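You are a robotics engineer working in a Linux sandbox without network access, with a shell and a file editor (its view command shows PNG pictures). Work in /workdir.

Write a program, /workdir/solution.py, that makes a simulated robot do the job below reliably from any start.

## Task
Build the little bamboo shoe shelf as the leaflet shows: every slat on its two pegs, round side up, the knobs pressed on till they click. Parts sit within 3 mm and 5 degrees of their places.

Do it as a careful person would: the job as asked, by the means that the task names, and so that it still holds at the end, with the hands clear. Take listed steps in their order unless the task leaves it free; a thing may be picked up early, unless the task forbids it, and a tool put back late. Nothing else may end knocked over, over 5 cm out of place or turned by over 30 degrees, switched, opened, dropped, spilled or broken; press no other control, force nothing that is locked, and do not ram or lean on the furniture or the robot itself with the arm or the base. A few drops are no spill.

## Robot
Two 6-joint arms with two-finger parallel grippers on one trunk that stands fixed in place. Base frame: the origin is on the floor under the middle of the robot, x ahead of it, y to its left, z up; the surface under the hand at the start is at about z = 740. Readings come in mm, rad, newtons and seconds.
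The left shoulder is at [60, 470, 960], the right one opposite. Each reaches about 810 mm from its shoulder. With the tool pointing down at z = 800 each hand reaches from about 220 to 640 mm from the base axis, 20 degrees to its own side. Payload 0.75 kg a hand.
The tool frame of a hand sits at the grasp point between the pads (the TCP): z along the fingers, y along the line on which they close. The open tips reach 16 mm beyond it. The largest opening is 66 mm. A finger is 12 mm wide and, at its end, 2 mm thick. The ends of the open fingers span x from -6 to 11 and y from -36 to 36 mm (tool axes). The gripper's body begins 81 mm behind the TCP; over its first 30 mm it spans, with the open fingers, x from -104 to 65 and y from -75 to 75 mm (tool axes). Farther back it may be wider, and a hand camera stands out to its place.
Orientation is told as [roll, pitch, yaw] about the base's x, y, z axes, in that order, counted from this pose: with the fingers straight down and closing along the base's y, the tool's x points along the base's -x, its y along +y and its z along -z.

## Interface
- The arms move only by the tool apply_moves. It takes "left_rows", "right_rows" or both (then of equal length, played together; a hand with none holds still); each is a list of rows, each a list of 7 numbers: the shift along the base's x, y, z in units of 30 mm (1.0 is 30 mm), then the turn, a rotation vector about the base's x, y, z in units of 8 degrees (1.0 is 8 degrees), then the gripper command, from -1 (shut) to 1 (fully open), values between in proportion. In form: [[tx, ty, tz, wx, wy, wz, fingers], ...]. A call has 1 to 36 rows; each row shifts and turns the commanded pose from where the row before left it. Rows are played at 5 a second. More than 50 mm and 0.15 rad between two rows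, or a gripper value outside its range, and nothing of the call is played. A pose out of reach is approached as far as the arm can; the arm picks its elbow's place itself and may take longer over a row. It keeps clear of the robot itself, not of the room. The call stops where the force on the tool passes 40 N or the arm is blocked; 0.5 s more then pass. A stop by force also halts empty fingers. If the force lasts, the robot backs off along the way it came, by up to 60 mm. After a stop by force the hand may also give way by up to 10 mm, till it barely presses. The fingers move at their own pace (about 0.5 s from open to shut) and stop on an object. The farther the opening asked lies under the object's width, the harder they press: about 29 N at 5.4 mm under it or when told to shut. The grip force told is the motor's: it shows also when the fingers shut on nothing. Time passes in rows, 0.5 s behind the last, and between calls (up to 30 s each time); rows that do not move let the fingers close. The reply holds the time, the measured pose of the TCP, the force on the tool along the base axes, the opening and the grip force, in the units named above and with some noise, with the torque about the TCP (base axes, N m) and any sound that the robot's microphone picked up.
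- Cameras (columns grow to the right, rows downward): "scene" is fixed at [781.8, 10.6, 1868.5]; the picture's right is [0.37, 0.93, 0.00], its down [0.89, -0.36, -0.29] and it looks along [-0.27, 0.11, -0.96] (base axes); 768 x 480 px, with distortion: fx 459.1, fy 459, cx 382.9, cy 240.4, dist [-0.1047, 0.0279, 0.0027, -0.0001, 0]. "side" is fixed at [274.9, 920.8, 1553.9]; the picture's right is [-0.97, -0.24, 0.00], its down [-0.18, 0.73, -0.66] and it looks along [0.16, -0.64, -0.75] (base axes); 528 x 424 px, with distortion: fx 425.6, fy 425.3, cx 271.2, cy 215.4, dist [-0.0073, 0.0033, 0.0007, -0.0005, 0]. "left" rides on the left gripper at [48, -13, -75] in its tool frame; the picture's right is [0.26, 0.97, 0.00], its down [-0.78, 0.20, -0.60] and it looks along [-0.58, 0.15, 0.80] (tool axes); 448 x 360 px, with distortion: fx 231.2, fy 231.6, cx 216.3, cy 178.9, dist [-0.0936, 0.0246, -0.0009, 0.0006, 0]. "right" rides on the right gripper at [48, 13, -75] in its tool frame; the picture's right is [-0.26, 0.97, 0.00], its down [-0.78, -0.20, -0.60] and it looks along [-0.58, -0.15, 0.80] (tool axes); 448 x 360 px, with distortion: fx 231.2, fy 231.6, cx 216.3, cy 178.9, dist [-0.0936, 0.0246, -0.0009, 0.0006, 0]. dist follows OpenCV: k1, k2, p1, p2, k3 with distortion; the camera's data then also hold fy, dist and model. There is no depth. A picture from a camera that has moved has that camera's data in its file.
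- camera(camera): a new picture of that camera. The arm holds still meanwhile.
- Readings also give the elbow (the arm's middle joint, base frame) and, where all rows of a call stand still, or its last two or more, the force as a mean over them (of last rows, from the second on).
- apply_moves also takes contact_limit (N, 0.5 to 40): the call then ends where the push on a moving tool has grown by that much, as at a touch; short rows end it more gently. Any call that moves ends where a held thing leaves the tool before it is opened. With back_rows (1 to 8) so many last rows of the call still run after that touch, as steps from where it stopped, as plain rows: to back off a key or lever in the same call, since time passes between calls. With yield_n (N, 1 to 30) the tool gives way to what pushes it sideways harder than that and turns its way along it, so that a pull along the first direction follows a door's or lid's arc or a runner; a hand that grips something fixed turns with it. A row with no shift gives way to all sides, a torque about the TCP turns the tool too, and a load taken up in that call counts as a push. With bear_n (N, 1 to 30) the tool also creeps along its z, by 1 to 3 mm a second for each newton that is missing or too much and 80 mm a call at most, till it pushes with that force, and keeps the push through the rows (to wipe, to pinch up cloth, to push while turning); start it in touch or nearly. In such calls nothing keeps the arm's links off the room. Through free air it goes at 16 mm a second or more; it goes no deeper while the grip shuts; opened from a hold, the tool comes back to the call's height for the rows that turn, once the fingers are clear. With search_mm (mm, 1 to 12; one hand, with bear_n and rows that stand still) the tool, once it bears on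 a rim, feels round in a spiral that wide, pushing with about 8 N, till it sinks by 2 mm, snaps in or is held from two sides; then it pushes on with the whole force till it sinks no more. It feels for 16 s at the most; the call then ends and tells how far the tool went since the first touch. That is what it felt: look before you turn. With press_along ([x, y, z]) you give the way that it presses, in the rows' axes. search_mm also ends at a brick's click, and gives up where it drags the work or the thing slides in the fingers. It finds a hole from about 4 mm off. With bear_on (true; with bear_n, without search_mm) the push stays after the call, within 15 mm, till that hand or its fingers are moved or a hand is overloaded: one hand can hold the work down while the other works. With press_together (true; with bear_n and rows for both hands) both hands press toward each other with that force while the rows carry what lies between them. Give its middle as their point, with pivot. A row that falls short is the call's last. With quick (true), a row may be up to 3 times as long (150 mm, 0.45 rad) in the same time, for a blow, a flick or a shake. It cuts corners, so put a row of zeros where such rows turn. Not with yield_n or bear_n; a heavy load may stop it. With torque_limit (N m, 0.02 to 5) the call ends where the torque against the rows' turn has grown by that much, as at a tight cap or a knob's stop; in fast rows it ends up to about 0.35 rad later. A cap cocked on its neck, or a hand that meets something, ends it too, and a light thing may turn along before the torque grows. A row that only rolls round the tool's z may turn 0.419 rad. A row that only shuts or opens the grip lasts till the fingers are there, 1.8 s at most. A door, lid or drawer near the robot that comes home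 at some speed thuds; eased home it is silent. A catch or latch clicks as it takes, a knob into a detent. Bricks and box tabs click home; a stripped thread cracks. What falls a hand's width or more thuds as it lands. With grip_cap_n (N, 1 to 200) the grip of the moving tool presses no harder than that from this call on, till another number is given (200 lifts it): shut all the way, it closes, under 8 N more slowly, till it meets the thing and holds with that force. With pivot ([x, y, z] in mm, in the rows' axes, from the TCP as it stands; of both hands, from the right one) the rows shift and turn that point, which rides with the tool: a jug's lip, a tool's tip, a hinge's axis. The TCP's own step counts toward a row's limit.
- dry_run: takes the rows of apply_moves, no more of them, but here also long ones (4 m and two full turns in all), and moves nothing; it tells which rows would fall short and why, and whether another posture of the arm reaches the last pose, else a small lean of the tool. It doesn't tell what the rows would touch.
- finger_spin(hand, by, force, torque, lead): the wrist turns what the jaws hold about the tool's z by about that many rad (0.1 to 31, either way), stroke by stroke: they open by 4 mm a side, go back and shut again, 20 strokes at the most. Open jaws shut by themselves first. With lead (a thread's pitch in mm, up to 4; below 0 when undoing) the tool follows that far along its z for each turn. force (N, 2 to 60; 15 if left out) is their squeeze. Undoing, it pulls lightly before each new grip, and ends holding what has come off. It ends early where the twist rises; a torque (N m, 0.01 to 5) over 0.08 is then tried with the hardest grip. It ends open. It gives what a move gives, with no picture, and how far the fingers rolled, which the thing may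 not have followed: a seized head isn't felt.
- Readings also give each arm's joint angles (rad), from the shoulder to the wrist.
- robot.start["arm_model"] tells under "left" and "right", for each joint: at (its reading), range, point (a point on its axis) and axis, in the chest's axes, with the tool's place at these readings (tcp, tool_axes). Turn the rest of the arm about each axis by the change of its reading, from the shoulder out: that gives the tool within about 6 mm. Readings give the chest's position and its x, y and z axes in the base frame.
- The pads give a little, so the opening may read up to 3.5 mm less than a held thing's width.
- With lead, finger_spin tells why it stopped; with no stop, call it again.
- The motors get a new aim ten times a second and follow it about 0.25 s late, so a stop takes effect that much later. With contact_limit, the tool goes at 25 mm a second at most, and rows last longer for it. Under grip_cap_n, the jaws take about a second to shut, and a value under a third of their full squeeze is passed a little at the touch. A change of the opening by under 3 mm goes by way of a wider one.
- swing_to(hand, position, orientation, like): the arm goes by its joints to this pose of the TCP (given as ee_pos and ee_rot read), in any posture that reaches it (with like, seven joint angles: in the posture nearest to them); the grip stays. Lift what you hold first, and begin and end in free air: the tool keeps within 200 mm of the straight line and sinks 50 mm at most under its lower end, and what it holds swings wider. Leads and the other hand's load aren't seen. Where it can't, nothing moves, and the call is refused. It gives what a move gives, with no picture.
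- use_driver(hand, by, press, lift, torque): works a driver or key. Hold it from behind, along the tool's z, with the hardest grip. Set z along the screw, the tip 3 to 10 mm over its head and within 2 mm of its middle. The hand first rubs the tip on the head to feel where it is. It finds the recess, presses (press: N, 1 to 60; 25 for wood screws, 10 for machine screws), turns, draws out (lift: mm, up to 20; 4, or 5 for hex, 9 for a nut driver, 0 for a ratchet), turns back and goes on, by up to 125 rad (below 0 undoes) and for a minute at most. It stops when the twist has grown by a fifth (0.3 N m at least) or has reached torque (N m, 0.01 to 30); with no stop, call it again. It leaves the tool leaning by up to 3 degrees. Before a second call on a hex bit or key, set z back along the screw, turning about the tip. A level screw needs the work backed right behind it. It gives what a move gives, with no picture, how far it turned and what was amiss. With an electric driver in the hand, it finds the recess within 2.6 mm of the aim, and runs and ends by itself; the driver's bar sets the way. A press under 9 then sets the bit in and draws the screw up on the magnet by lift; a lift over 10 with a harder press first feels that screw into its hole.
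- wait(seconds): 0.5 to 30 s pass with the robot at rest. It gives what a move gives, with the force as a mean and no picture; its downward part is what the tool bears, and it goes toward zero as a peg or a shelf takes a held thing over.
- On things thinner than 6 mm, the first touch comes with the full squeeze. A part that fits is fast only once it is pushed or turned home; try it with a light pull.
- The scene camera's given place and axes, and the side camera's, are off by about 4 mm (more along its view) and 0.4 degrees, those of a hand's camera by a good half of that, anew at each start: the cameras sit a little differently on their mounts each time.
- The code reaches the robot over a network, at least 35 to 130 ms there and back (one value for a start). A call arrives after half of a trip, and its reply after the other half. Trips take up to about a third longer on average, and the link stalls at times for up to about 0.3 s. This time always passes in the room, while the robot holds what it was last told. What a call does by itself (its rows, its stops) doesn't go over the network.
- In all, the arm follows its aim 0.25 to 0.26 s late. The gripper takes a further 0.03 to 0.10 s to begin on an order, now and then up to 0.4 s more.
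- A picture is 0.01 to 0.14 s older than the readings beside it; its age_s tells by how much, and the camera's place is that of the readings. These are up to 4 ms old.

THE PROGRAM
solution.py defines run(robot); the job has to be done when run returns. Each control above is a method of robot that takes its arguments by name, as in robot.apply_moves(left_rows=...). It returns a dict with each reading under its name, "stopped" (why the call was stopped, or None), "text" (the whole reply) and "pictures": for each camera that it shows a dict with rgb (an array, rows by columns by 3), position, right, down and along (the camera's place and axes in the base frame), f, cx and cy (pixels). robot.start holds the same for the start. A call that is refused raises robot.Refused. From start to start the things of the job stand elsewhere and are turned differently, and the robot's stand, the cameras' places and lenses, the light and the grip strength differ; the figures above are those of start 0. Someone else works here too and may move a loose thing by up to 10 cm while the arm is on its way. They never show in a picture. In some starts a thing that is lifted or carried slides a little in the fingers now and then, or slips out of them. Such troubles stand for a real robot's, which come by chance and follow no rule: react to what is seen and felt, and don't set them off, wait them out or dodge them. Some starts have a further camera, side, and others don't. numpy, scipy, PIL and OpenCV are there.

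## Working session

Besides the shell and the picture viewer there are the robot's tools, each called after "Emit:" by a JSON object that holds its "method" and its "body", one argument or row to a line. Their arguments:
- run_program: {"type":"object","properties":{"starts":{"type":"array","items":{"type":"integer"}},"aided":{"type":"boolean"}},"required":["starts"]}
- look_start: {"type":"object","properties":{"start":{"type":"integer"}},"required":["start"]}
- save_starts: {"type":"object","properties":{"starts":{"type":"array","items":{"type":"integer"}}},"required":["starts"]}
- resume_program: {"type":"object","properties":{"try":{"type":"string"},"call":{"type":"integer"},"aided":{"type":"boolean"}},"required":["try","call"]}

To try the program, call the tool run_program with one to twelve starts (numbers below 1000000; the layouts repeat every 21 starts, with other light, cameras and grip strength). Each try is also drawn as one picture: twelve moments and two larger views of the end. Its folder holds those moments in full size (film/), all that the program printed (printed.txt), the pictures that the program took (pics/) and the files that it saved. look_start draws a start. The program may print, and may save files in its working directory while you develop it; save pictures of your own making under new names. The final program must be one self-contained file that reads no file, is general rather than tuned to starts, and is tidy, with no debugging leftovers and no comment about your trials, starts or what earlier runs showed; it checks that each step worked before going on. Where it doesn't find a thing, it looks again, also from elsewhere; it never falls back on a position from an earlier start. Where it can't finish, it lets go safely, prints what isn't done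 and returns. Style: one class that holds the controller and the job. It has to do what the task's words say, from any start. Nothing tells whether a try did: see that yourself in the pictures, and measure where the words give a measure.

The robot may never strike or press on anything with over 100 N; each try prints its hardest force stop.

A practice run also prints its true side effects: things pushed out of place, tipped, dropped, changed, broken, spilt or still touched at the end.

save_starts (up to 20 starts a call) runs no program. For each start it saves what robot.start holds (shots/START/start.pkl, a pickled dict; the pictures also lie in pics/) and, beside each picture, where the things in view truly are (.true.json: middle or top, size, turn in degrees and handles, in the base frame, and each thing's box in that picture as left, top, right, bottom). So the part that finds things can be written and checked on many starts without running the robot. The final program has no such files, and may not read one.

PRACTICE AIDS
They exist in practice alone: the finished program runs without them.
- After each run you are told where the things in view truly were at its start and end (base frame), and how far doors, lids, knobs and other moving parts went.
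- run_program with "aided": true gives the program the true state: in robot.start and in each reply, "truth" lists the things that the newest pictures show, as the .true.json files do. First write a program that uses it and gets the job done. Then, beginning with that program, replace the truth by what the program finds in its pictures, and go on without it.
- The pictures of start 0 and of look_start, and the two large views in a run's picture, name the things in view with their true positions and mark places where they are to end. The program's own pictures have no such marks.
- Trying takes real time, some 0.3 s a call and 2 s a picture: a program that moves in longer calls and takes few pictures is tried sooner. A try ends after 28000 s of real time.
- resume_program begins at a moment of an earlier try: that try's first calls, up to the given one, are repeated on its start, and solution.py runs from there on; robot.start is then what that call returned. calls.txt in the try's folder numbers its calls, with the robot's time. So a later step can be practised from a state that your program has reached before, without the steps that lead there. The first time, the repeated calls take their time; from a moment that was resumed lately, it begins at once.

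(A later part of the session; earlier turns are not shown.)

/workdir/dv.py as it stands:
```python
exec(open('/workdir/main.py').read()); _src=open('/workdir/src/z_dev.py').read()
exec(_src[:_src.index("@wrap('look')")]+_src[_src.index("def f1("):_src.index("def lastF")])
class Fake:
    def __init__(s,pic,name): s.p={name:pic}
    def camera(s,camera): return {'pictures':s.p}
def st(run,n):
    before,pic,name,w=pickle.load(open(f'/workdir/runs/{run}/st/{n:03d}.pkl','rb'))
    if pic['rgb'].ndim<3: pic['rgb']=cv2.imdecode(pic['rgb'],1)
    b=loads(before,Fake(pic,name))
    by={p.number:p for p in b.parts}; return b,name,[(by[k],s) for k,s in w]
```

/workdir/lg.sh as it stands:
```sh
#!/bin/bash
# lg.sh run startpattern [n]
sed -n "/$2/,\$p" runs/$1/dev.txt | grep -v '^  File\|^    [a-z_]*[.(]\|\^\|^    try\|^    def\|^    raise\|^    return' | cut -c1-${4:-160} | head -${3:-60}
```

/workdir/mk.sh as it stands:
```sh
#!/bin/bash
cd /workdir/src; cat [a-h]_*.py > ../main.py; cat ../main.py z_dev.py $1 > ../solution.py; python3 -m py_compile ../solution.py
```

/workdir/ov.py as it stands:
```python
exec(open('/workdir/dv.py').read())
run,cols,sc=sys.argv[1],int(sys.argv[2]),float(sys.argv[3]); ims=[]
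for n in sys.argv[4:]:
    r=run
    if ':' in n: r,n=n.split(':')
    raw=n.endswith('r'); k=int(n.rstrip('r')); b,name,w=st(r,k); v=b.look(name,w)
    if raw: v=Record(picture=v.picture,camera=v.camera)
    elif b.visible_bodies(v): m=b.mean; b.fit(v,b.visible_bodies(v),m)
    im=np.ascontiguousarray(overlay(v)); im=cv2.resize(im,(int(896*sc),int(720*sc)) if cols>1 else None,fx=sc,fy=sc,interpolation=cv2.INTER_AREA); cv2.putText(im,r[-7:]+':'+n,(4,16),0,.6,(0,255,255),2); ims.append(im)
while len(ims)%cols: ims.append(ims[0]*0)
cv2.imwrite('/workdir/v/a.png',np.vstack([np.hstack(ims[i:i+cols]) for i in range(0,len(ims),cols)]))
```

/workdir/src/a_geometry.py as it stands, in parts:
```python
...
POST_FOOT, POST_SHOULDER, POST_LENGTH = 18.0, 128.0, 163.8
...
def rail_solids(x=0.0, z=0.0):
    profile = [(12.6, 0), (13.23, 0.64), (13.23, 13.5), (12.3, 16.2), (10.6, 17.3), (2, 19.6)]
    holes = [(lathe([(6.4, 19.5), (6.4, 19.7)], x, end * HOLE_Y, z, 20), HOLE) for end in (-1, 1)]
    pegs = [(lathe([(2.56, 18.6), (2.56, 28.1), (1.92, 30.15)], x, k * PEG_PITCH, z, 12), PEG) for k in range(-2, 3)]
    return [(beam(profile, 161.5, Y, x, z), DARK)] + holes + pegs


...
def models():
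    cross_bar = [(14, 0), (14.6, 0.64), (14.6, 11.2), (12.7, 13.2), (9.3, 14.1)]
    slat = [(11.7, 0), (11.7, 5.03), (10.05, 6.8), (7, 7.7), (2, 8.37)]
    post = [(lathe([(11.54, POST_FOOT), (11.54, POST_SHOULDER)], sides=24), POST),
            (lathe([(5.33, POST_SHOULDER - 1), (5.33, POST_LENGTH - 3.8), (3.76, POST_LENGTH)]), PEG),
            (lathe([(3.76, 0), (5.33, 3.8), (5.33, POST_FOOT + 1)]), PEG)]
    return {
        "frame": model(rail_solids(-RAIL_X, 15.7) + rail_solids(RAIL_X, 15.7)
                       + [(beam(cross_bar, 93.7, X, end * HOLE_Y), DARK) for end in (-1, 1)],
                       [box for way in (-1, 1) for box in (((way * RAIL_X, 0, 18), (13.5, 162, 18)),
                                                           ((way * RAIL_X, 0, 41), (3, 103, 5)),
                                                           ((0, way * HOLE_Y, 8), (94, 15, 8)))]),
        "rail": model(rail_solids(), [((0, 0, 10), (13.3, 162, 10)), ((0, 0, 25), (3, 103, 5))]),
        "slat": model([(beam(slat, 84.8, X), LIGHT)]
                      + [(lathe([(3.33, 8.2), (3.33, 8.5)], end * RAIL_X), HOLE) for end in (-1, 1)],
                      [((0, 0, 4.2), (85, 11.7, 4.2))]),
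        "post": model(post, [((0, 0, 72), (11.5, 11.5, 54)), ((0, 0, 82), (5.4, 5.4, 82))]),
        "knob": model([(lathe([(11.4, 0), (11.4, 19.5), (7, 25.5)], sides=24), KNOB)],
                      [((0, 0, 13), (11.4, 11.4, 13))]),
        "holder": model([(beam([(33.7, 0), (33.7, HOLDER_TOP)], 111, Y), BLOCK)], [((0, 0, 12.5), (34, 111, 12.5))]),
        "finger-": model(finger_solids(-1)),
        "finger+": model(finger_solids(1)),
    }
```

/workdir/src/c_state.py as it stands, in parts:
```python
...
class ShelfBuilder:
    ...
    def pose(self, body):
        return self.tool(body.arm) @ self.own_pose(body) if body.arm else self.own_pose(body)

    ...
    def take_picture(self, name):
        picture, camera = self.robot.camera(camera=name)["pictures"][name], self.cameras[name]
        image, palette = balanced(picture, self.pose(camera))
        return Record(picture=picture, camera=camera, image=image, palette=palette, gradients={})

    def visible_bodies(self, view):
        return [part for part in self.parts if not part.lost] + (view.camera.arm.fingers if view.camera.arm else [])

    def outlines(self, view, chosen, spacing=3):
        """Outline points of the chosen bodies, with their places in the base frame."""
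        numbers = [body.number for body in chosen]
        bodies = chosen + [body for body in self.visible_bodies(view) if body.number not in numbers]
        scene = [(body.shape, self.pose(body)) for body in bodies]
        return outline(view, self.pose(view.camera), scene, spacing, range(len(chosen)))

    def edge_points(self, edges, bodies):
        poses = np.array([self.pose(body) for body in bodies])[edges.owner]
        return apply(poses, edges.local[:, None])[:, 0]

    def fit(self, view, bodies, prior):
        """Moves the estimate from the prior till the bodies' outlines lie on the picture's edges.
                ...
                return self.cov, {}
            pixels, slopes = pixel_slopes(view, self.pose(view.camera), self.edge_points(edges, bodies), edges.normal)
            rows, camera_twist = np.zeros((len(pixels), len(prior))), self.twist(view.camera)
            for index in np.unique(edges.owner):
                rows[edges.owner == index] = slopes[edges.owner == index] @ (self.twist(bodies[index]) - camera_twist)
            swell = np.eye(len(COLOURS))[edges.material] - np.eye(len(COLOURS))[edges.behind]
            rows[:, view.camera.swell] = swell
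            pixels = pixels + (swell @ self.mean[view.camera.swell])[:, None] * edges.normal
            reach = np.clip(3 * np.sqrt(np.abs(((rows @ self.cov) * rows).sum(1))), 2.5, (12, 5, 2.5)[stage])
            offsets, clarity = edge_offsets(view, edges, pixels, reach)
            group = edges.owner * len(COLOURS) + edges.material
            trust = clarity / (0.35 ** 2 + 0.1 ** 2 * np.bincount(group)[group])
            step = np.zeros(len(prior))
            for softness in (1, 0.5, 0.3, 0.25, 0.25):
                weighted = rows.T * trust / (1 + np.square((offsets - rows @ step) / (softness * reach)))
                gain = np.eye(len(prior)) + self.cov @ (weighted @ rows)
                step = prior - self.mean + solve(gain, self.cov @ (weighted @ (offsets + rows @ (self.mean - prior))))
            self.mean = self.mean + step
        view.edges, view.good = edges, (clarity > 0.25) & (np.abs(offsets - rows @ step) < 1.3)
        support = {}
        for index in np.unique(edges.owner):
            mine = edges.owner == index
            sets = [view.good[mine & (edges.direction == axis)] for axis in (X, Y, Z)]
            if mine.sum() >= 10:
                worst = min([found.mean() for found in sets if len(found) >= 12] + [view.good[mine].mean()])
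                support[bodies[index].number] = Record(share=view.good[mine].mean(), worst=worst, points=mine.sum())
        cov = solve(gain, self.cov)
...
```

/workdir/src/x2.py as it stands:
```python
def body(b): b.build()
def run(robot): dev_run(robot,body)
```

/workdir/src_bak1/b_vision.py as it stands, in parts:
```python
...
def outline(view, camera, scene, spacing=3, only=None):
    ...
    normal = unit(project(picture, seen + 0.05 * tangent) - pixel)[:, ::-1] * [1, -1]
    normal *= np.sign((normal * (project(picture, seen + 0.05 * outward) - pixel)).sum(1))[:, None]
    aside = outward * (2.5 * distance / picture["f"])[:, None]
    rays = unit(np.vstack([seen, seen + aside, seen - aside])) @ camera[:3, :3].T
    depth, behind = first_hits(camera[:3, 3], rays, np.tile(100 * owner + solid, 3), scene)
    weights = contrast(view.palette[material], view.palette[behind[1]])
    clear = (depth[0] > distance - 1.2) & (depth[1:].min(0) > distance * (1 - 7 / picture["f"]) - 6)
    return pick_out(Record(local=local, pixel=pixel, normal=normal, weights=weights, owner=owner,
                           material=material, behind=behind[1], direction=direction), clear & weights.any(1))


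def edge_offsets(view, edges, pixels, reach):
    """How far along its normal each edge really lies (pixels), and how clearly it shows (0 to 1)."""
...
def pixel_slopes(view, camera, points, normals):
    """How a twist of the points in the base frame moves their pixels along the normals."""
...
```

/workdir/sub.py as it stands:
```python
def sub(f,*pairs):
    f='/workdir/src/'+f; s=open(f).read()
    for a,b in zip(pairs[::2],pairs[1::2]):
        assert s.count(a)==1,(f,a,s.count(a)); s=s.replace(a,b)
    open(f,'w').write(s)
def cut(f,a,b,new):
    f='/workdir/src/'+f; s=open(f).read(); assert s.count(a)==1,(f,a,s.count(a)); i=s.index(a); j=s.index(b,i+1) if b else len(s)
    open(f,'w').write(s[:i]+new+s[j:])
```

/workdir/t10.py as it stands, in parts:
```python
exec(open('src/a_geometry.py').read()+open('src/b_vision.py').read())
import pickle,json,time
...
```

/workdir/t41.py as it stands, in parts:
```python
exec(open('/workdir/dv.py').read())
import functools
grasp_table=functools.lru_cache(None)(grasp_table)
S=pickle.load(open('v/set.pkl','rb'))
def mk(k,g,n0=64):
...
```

View /workdir/v/a.png

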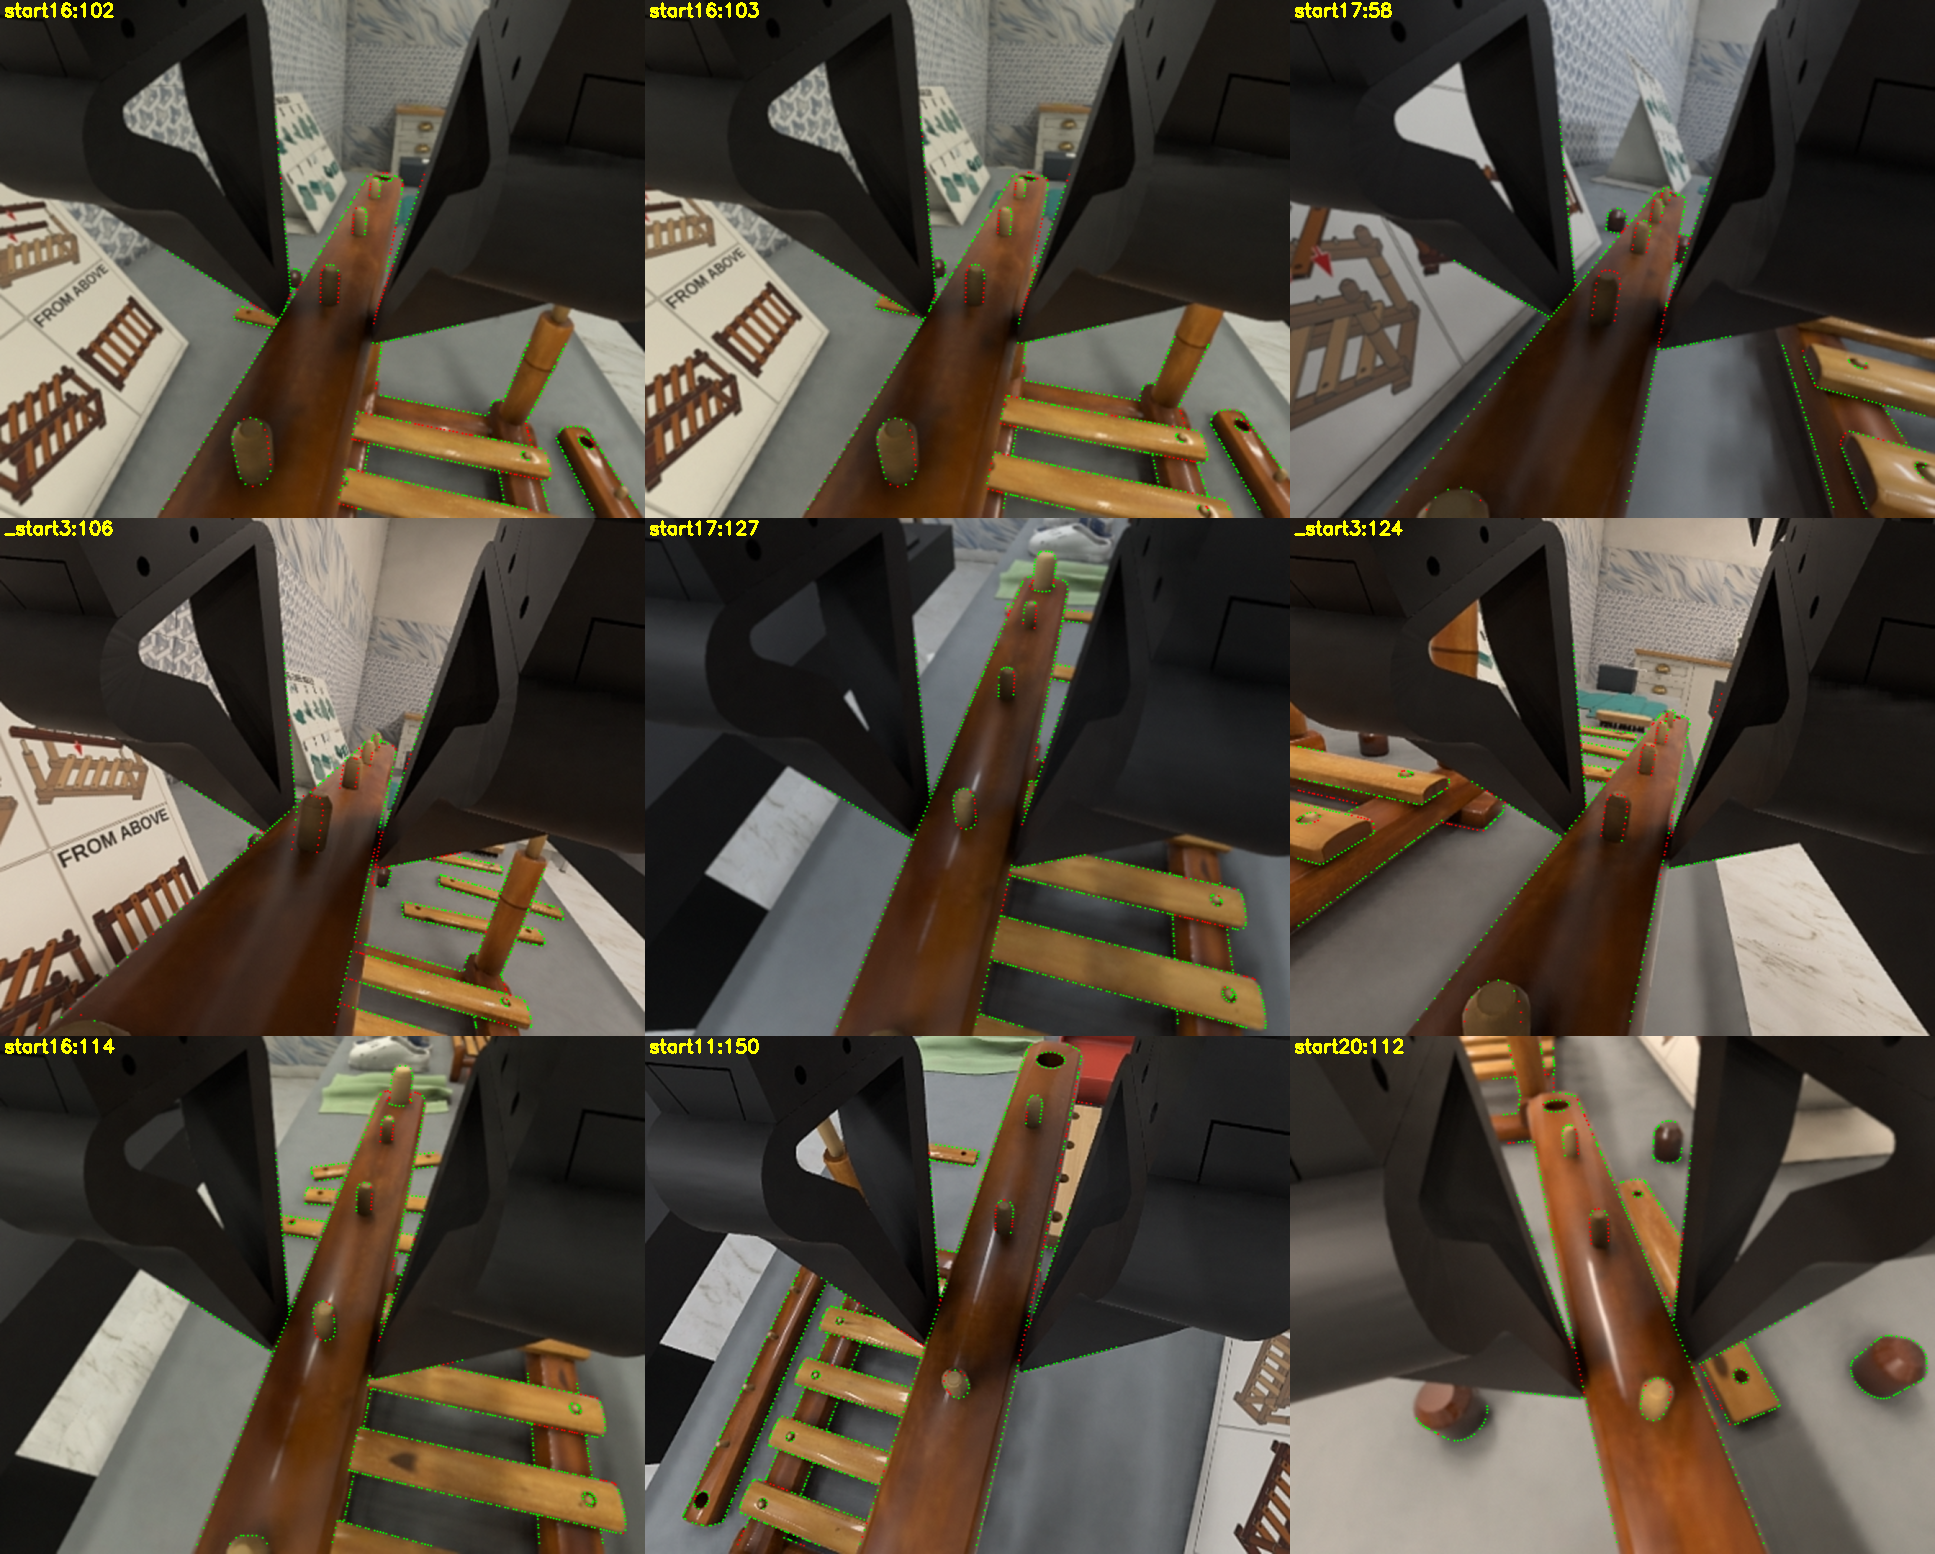

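```bash
cd /workdir && cat > e.py <<'E'
from sub import *
sub('b_vision.py','''material=material, behind=behind[1], direction=direction), clear & weights.any(1))''','''material=material, behind=behind[1], direction=direction, scale=picture["f"] / distance),
                    clear & weights.any(1))''')
sub('c_state.py','''            reach = np.clip(3 * np.sqrt(np.abs(((rows @ self.cov) * rows).sum(1))), 2.5, (12, 5, 2.5)[stage])
''','''            blur = np.maximum(1, edges.scale / 3)
            reach = np.clip(3 * np.sqrt(np.abs(((rows @ self.cov) * rows).sum(1))), 2.5 * blur, (12, 5, 2.5)[stage] * blur)
''','trust = clarity / (0.35 ** 2 + 0.1 ** 2 * np.bincount(group)[group])','trust = clarity / (0.35 ** 2 + 0.1 ** 2 * np.bincount(group)[group]) / blur ** 2',
'(np.abs(offsets - rows @ step) < 1.3)','(np.abs(offsets - rows @ step) < 1.3 * blur)')
E
python3 e.py; ./mk.sh x2.py; cat > t42.py <<'E'
exec(open('/workdir/dv.py').read())
import functools
grasp_table=functools.lru_cache(None)(grasp_table)
S=pickle.load(open('v/set.pkl','rb'))
for key in [('rail',True),('post',True),('knob',True)]:
    R={}
    for r,n in S[key]:
        b,name,w=st(r,n); v=b.take_picture(name); part=w[0][0]
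        cov,sup=b.fit(v,b.visible_bodies(v),b.mean)
        if part.number not in sup or sup[part.number].share<.55: continue
        e=b.outlines(v,[part],2); px,_=pixel_slopes(v,b.pose(v.camera),b.edge_points(e,[part]),e.normal)
        off,cl=edge_offsets(v,e,px,np.maximum(3,e.scale*1.2))
        for o,c,l,m,d,s in zip(off,cl,e.local,e.material,e.direction,e.scale):
            if c>.25 and s>1.8: R.setdefault((m,'z' if d==2 else 'xy',int(l[2]//(2 if key[0]!='post' or (l[2]>120 and d!=2) or l[2]>158 else 20)*(2 if key[0]!='post' or (l[2]>120 and d!=2) or l[2]>158 else 20))),[]).append(o/s)
    print(key)
    for k in sorted(R):
        if len(R[k])>30: print('  ',[int(k[0]),k[1],k[2]],len(R[k]),np.percentile(R[k],[25,50,75]))
E
OMP_NUM_THREADS=1 python3 t42.py
```

```text
('rail', True)
   [1, 'xy', 0] 614 [-0.17  0.02  0.15]
   [1, 'xy', 12] 2110 [-0.2   0.02  0.21]
   [1, 'xy', 16] 1476 [-0.12 -0.    0.13]
   [3, 'xy', 18] 189 [-0.3  -0.09  0.11]
   [3, 'xy', 28] 177 [-0.03  0.17  0.52]
   [3, 'xy', 30] 276 [-0.31 -0.09  0.11]
   [3, 'z', 18] 92 [0.03 0.28 0.58]
   [3, 'z', 20] 77 [0.09 0.33 0.7 ]
   [3, 'z', 22] 95 [0.13 0.33 0.77]
   [3, 'z', 24] 207 [0.09 0.28 0.75]
   [3, 'z', 26] 131 [-0.01  0.3   0.83]
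   [3, 'z', 28] 112 [-0.06  0.17  0.59]
('post', True)
   [3, 'xy', 126] 127 [-0.92 -0.8  -0.64]
   [3, 'xy', 160] 73 [0.04 0.12 0.25]
   [3, 'xy', 162] 268 [-0.07 -0.01  0.03]
   [3, 'z', 120] 361 [-0.06 -0.01  0.05]
   [3, 'z', 140] 854 [-0.06 -0.02  0.03]
   [3, 'z', 158] 75 [-0.07  0.    0.04]
   [3, 'z', 160] 156 [0.15 0.22 0.29]
   [3, 'z', 162] 78 [-0.04  0.01  0.07]
   [5, 'xy', 128] 594 [-0.41 -0.21 -0.01]
   [5, 'z', 60] 101 [-0.16 -0.    0.17]
   [5, 'z', 80] 527 [0.22 0.44 0.63]
   [5, 'z', 100] 579 [-0.03  0.09  0.19]
   [5, 'z', 120] 321 [0.01 0.1  0.26]
('knob', True)
   [6, 'xy', 0] 338 [-0.29 -0.11  0.1 ]
   [6, 'xy', 18] 811 [-0.17 -0.05  0.06]
   [6, 'xy', 24] 57 [-0.09  0.    0.13]
   [6, 'z', 8] 41 [-0.55 -0.3   0.13]
   [6, 'z', 14] 54 [-0.44 -0.15  0.18]
   [6, 'z', 18] 51 [-0.18 -0.07  0.16]
```

```bash
cd /workdir && cat > e.py <<'E'
from sub import *
sub('a_geometry.py','[(2.56, 18.6), (2.56, 28.1), (1.92, 30.15)]','[(2.82, 18.8), (2.82, 28.1), (2.0, 30.05)]','(5.33, POST_SHOULDER - 1), (5.33, POST_LENGTH - 3.8), (3.76, POST_LENGTH)','(5.33, POST_SHOULDER), (5.33, POST_LENGTH - 3.4), (3.76, POST_LENGTH)')
E
python3 e.py; ./mk.sh x2.py; ./lg.sh 015_start15 'PICK.*post25' 42 150; for s in 11 12 13 14 15 16 17 18 19 20 3 8; do python3 - $s <<'E'
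import sys,re
import numpy as np
cur=''
for l in open(f'/workdir/runs/015_start{sys.argv[1]}/dev.txt'):
    if l.startswith('PICK'): cur=' '.join(l.split()[1:3])+' t'+l.split('tilt ')[1].split()[0]; k=0
    if 'look#' in l: n=l.split()[0]
    if 'load moved' in l:
        v=[float(x) for x in re.findall(r'-?\d+\.\d+',l)]; k+=1
        if 'knob' not in cur and (np.linalg.norm(v[:3])>2.5 or abs(v[4])>3.5): print(sys.argv[1],cur,n,k,l.strip()[10:])
E
done
```

```text
PICK c156 post25 at [651 182 747] left cost 7.6 tcp [11 0 118] tilt -46 skew 0 lean 0 t646
   travel left c156-158 q[-0.65 0.63 1.38 0.88 0.64 1.95] left [4.1 -2.7 18.0][-1.2 -2.1 0.1]
  look#54 c159 left agree 0.89 n10 post25:0.86/0.84/128 0.5s
   sight moved [-0.2 0.2 0.2][0.1 -0.1 -0.0] seat [0.1 -1.5 0.1][0.2 -0.1 -0.0]
    to c160 [18.5 -2.8 4.1][-0.9 -2.2 -0.0] left [-0.7 -1.5 1.0][0.6 -0.2 -0.2] F[-10 9 2]
  look#55 c161 left agree 0.90 n9 post25:0.85/0.75/132 0.4s
   sight moved [0.2 0.0 -0.0][0.0 -0.0 -0.0] seat [0.1 -1.7 0.1][0.3 -0.2 -0.0]
    ease c161-162 [2.5 -1.8 -1.4]>[-0.6 1.3 -1.0][-0.0 0.3 -0.1]
    to c163 [21.1 1.3 -21.8][-0.0 0.3 -0.1] left [1.9 -0.6 1.5][-0.3 -0.2 0.2] F[-12 8 2]
    to c164 [1.9 -0.6 1.5][-0.3 -0.2 0.2] left [-0.8 1.6 -1.0][-0.1 0.0 0.3] F[-13 10 2]
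    to c165 [-0.8 1.6 -1.0][-0.1 0.0 0.3] left [-0.5 -0.7 1.1][0.2 0.1 -0.2] F[16 -10 -4]
   opening 0 c166 -> 22.5 22.3
    to c167 [0.0 0.0 40.0][0.0 0.0 0.0] left [-0.3 1.3 3.6][-0.4 -0.5 0.3] F[-0 1 -7]
  look#56 c168 left agree 0.95 n8 post25:0.71/0.64/110 0.4s
   load moved [-0.3 -0.2 -1.5][-0.2 0.2 -0.0] open 22.5
PUT c168 post25 frame[-68 145 18] cost 6.3
   travel left c168-169 q[-1.12 0.44 1.65 1.01 0.95 1.46] left [-1.7 0.5 -9.1][0.2 1.0 0.1]
  look#57 c170 left agree 0.93 n15 frame23:0.95/0.93/172 post25:0.61/0.42/94 1.4s
   load moved [1.2 -0.4 -1.5][1.2 0.2 -0.9] open 22.5
    to c171 [-2.1 0.3 -26.3][-0.1 1.1 -1.5] left [0.6 -1.7 0.3][-0.2 0.2 -0.2] F[-1 -0 2]
  look#58 c172 left agree 0.93 n15 frame23:0.97/0.95/182 post25:0.61/0.39/83 1.4s
   load moved [-0.4 0.1 0.3][-2.0 0.1 1.7] open 22.5
    ease c172-173 [0.4 -2.2 -6.7]>[-0.7 -0.4 -0.6][0.3 -0.0 -0.0]
  look#59 c174 left agree 0.91 n14 frame23:0.96/0.93/161 post25:0.63/0.50/83 1.4s
   load moved [-0.2 0.1 0.1][-0.8 0.0 0.7] open 22.5
    to c175 [-0.8 -0.6 -9.5][0.3 -0.0 1.0] left [1.1 -0.4 -0.0][-0.2 0.0 0.4] F[-3 8 2]
    to c176 [1.1 -0.4 -7.0][-0.2 0.0 0.4] left [-0.5 0.2 1.8][0.1 -0.1 -0.0] F[-5 10 3]
    to c177 [-0.5 0.2 -5.2][0.1 -0.1 -0.0] left [-1.1 -0.6 -3.9][0.3 0.4 -0.2] F[0 -2 6]
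  look#60 c178 left agree 0.91 n14 frame23:0.97/0.95/169 post25:0.55/0.53/86 1.5s
   load moved [0.6 0.0 -0.2][0.0 0.5 -0.4] open 22.5
   SEAT off [3.5 -0.2 3.6] F[0 -2 6]
   opening 34 c179 -> 34.4 0.0
    to c180 [-39.5 -2.9 38.2][0.0 0.0 0.0] left [1.1 3.5 -3.0][-0.3 -0.0 0.2] F[5 -12 -5]
  look#61 c181 left agree 0.92 n14 post25:0.77/0.59/100 0.6s
   sight moved [0.2 -0.2 0.5][0.0 0.4 -0.0] seat [0.2 -0.2 0.4][-0.0 0.4 -0.0]
PICK c181 post25 at [407 86 758] right cost 1.3 tcp [11 0 118] tilt -46 skew 0 lean 0 t742
   travel left c181-183 q[1.35 -0.30 1.75 0.00 1.69 0.00] left [-0.4 -0.1 -8.8][1.1 -0.9 -1.4]
   travel right c183-185 q[1.20 0.58 1.42 -0.85 0.62 -1.92] left [3.1 3.8 17.1][2.2 -1.0 -0.2]
  look#62 c186 right agree 0.97 n12 post25:0.86/0.84/92 0.6s
   sight moved [0.1 -0.2 0.1][0.0 -0.0 0.0] seat [0.2 -0.4 0.4][-0.0 0.3 -0.0]
    to c187 [16.0 11.2 2.6][2.3 -1.2 -0.1] left [-0.3 0.9 1.5][-0.2 -0.4 0.4] F[-5 -12 2]
  look#63 c188 right agree 0.94 n13 post25:0.75/0.73/102 0.6s
11 c119 slat35 t33 look#44 1  [-5.3 -0.0 3.5][0.4 -0.1 1.0] open 21.7
11 c119 slat35 t33 look#49 6  [-4.3 0.2 3.9][-1.0 3.0 -0.2] open 21.7
11 c119 slat35 t33 look#72 28  [6.8 -0.5 -7.5][2.3 -3.0 -0.1] open 22.1
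12 c248 post28 t10 look#88 4  [2.9 -1.0 -0.8][0.7 3.2 -1.5] open 21.8
12 c248 post28 t10 look#94 9  [-6.0 2.5 3.3][-3.4 -7.2 -1.2] open 21.8
12 c248 post28 t10 look#111 26  [-0.0 0.0 -0.2][-0.3 3.6 -0.2] open 21.8
12 c248 post28 t10 look#117 32  [-0.1 -2.9 0.0][-4.8 0.6 -5.8] open 21.8
13 c95 slat35 t40 look#36 1  [-4.8 0.1 3.3][0.6 -0.2 1.1] open 21.7
13 c224 post28 t0 look#84 5  [-0.3 0.0 3.0][-0.4 -0.5 -2.0] open 22.4
13 c356 rail30 t-24 look#126 2  [-3.1 0.2 8.5][1.6 -0.6 0.9] open 27.1
13 c356 rail30 t-24 look#129 5  [0.9 -1.5 -3.7][-2.9 -0.1 -1.2] open 27.1
15 c308 rail30 t40 look#109 3  [-0.8 -1.4 3.7][-0.4 -5.5 -0.6] open 27.4
16 c135 slat34 t40 look#53 1  [-5.8 -0.6 3.7][2.4 -1.7 1.0] open 21.7
17 c221 post27 t0 look#80 2  [-0.4 0.1 3.5][-0.2 -0.3 -3.1] open 22.1
17 c327 rail30 t-24 look#119 5  [-1.3 0.8 2.9][-1.2 -2.9 -0.1] open 27.4
18 c50 slat35 t12 look#34 15  [-0.5 0.5 1.4][-1.2 -3.6 -1.2] open 21.8
18 c307 post28 t0 look#110 6  [-1.1 0.1 2.0][-0.4 4.6 -4.2] open 22.4
18 c307 post28 t0 look#113 8  [2.7 -1.0 -2.1][1.1 -0.4 2.0] open 22.4
19 c149 rail29 t33 look#56 1  [1.1 -0.5 -2.4][3.9 0.1 -2.1] open 27.7
19 c291 post28 t0 look#115 21  [-0.1 -0.1 0.1][-0.7 4.9 -2.3] open 22.4
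19 c291 post28 t0 look#117 22  [-0.2 1.5 -0.6][0.5 -4.1 2.0] open 22.1
3 c378 rail29 t33 look#131 6  [-14.8 0.8 13.0][-0.1 10.0 -2.8] open 27.6
3 c378 rail29 t33 look#132 7  [-3.9 -1.2 1.0][2.4 -3.5 -0.4] open 27.6
8 c153 rail30 t33 look#61 5  [-4.7 0.2 6.8][1.1 14.5 -1.2] open 27.4
8 c398 rail29 t-24 look#139 2  [-1.3 0.5 6.1][3.0 -0.3 1.6] open 27.3
```

```bash
cd /workdir && ./lg.sh 015_start13 'PICK c95' 36 130;  ./lg.sh 015_start16 'PICK c135' 36 130 | grep "SEAT\|moved\|opening";  OMP_NUM_THREADS=1 python3 ov.py 015_start11 3 0.72 43 44 49 015_start13:35 015_start13:36 015_start15:65 && echo ok
```

```text
PICK c95 slat35 at [414 -119 740] left cost 6.7 tcp [-38 0 19] tilt 40 skew -20 lean 0 t445
   travel right c95-97 q[-1.35 -0.30 1.75 0.00 1.69 0.00] left [-5.6 -4.2 -18.6][0.6 1.9 0.4]
   travel left c97-99 q[-1.26 0.89 1.20 0.80 0.63 -1.34] left [1.8 -5.3 14.4][-1.1 -0.1 -0.3]
  look#34 c100 left agree 0.95 n11 slat35:0.95/0.92/131 0.5s
   sight moved [-0.1 -0.1 0.0][-0.0 0.0 0.0]
    to c101 [22.9 -15.5 -12.3][-1.1 -0.3 -0.2] left [1.1 -2.6 5.5][-0.5 -0.2 0.0] F[-6 13 5]
  look#35 c102 left agree 0.90 n9 slat35:0.89/0.88/148 0.4s
   sight moved [-0.1 -0.0 0.0][-0.0 0.0 -0.0]
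    ease c102-103 [3.2 -3.6 2.1]>[-1.0 0.3 -0.5][0.1 0.0 -0.1]
    to c104 [8.1 -4.4 -12.7][0.1 0.0 -0.1] left [1.2 -1.1 0.6][-0.1 -0.1 0.0] F[-6 14 4]
   opening 0 c105 -> 21.7 27.0
    to c106 [0.0 0.0 32.3][0.0 0.0 0.0] left [0.7 0.2 4.8][-0.7 -0.5 0.3] F[2 -7 -7]
  look#36 c107 left agree 0.97 n9 slat35:0.82/0.82/114 0.5s
   load moved [-4.8 0.1 3.3][0.6 -0.2 1.1] open 21.7
PUT c107 slat35 frame[0 -50 36] cost 0.0
   travel left c107-108 q[-0.99 0.62 1.61 0.96 0.66 -1.70] left [-2.1 2.4 -8.4][0.9 1.3 -0.6]
  look#37 c109 left agree 0.90 n11 frame23:0.79/0.64/228 slat35:0.71/0.70/99 0.5s
   load moved [0.1 -0.2 -0.3][-0.2 0.1 0.0] open 21.7
    to c110 [-1.6 1.1 -23.6][0.9 1.5 -0.7] left [0.7 1.4 -0.9][-0.0 -0.1 0.1] F[-4 5 4]
  look#38 c111 left agree 0.87 n9 frame23:0.90/0.61/175 slat35:0.78/0.58/123 2.0s
   load moved [-0.1 0.0 -0.0][-0.3 0.0 0.1] open 21.7
    ease c111-113 [0.5 1.4 -9.0]>[1.6 -2.1 0.3][0.1 0.4 -0.6][0.0 0.1 -0.1]
  look#39 c114 left agree 0.86 n9 frame23:0.94/0.91/169 slat35:0.76/0.48/123 2.4s
   load moved [-0.0 0.0 -0.0][-0.2 -0.0 0.0] open 21.7
    to c115 [0.1 0.8 -9.6][-0.2 0.1 -0.2] left [0.2 -0.5 -1.5][-0.1 0.2 0.1] F[0 -4 3]
    to c116 [0.2 -0.5 -7.8][-0.1 0.2 0.1] left [-0.8 0.4 -1.0][0.1 0.4 0.2] F[-6 6 6]
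  look#40 c117 left agree 0.78 n8 frame23:0.86/0.74/167 slat35:0.68/0.68/119 1.7s
   load moved [0.4 0.1 -0.1][-0.1 0.3 -0.3] open 21.9
   SEAT off [0.7 -0.3 0.0 0.7 0.0 0.3] F[-6 6 6]
   opening 34 c118 -> 34.2 0.0
    to c119 [-35.3 0.7 42.2][0.0 0.0 0.0] left [0.4 1.3 -2.8][-0.3 0.3 0.5] F[7 -9 -6]
  look#41 c120 left agree 0.85 n11 slat35:0.86/0.67/141 2.2s
   sight moved [0.8 -0.6 0.2][0.0 0.1 0.0] seat [0.4 -0.5 0.2][0.0 0.1 -0.0]
PICK c120 slat31 at [624 399 740] left cost 8.0 tcp [-48 0 20] tilt 24 skew 0 lean 0 t555
  !! 122 {'stopped': 'stopped in row 7 (left hand): the force on the tool passed its limit at 40 N (the readings are from after th
TROUBLE 122 the left arm stopped: stopped in row 7 (left hand): the force on the tool passed its limit at 40 N (the readings are f
   sight moved [-0.0 -0.0 -0.0][-0.0 0.0 -0.0]
   sight moved [-0.0 0.0 -0.0][-0.0 0.0 -0.0]
   opening 0 c141 -> 21.7 33.3
   load moved [-5.8 -0.6 3.7][2.4 -1.7 1.0] open 21.7
   load moved [0.1 -0.1 -0.2][-0.3 0.1 -0.0] open 21.7
   load moved [0.9 0.5 -0.2][-2.1 1.6 0.2] open 21.7
   load moved [0.2 -0.0 -0.3][-0.0 0.1 -0.1] open 21.7
   load moved [0.1 0.0 -0.6][-0.3 0.5 -0.6] open 21.6
   SEAT off [-0.6 -0.2 1.5 -0.5 0.2 0.8] F[-7 1 14]
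   opening 34 c156 -> 34.7 0.1
   sight moved [0.4 0.0 0.3][0.0 0.3 0.2] seat [0.6 0.2 0.3][0.0 0.3 0.2]
ok
```

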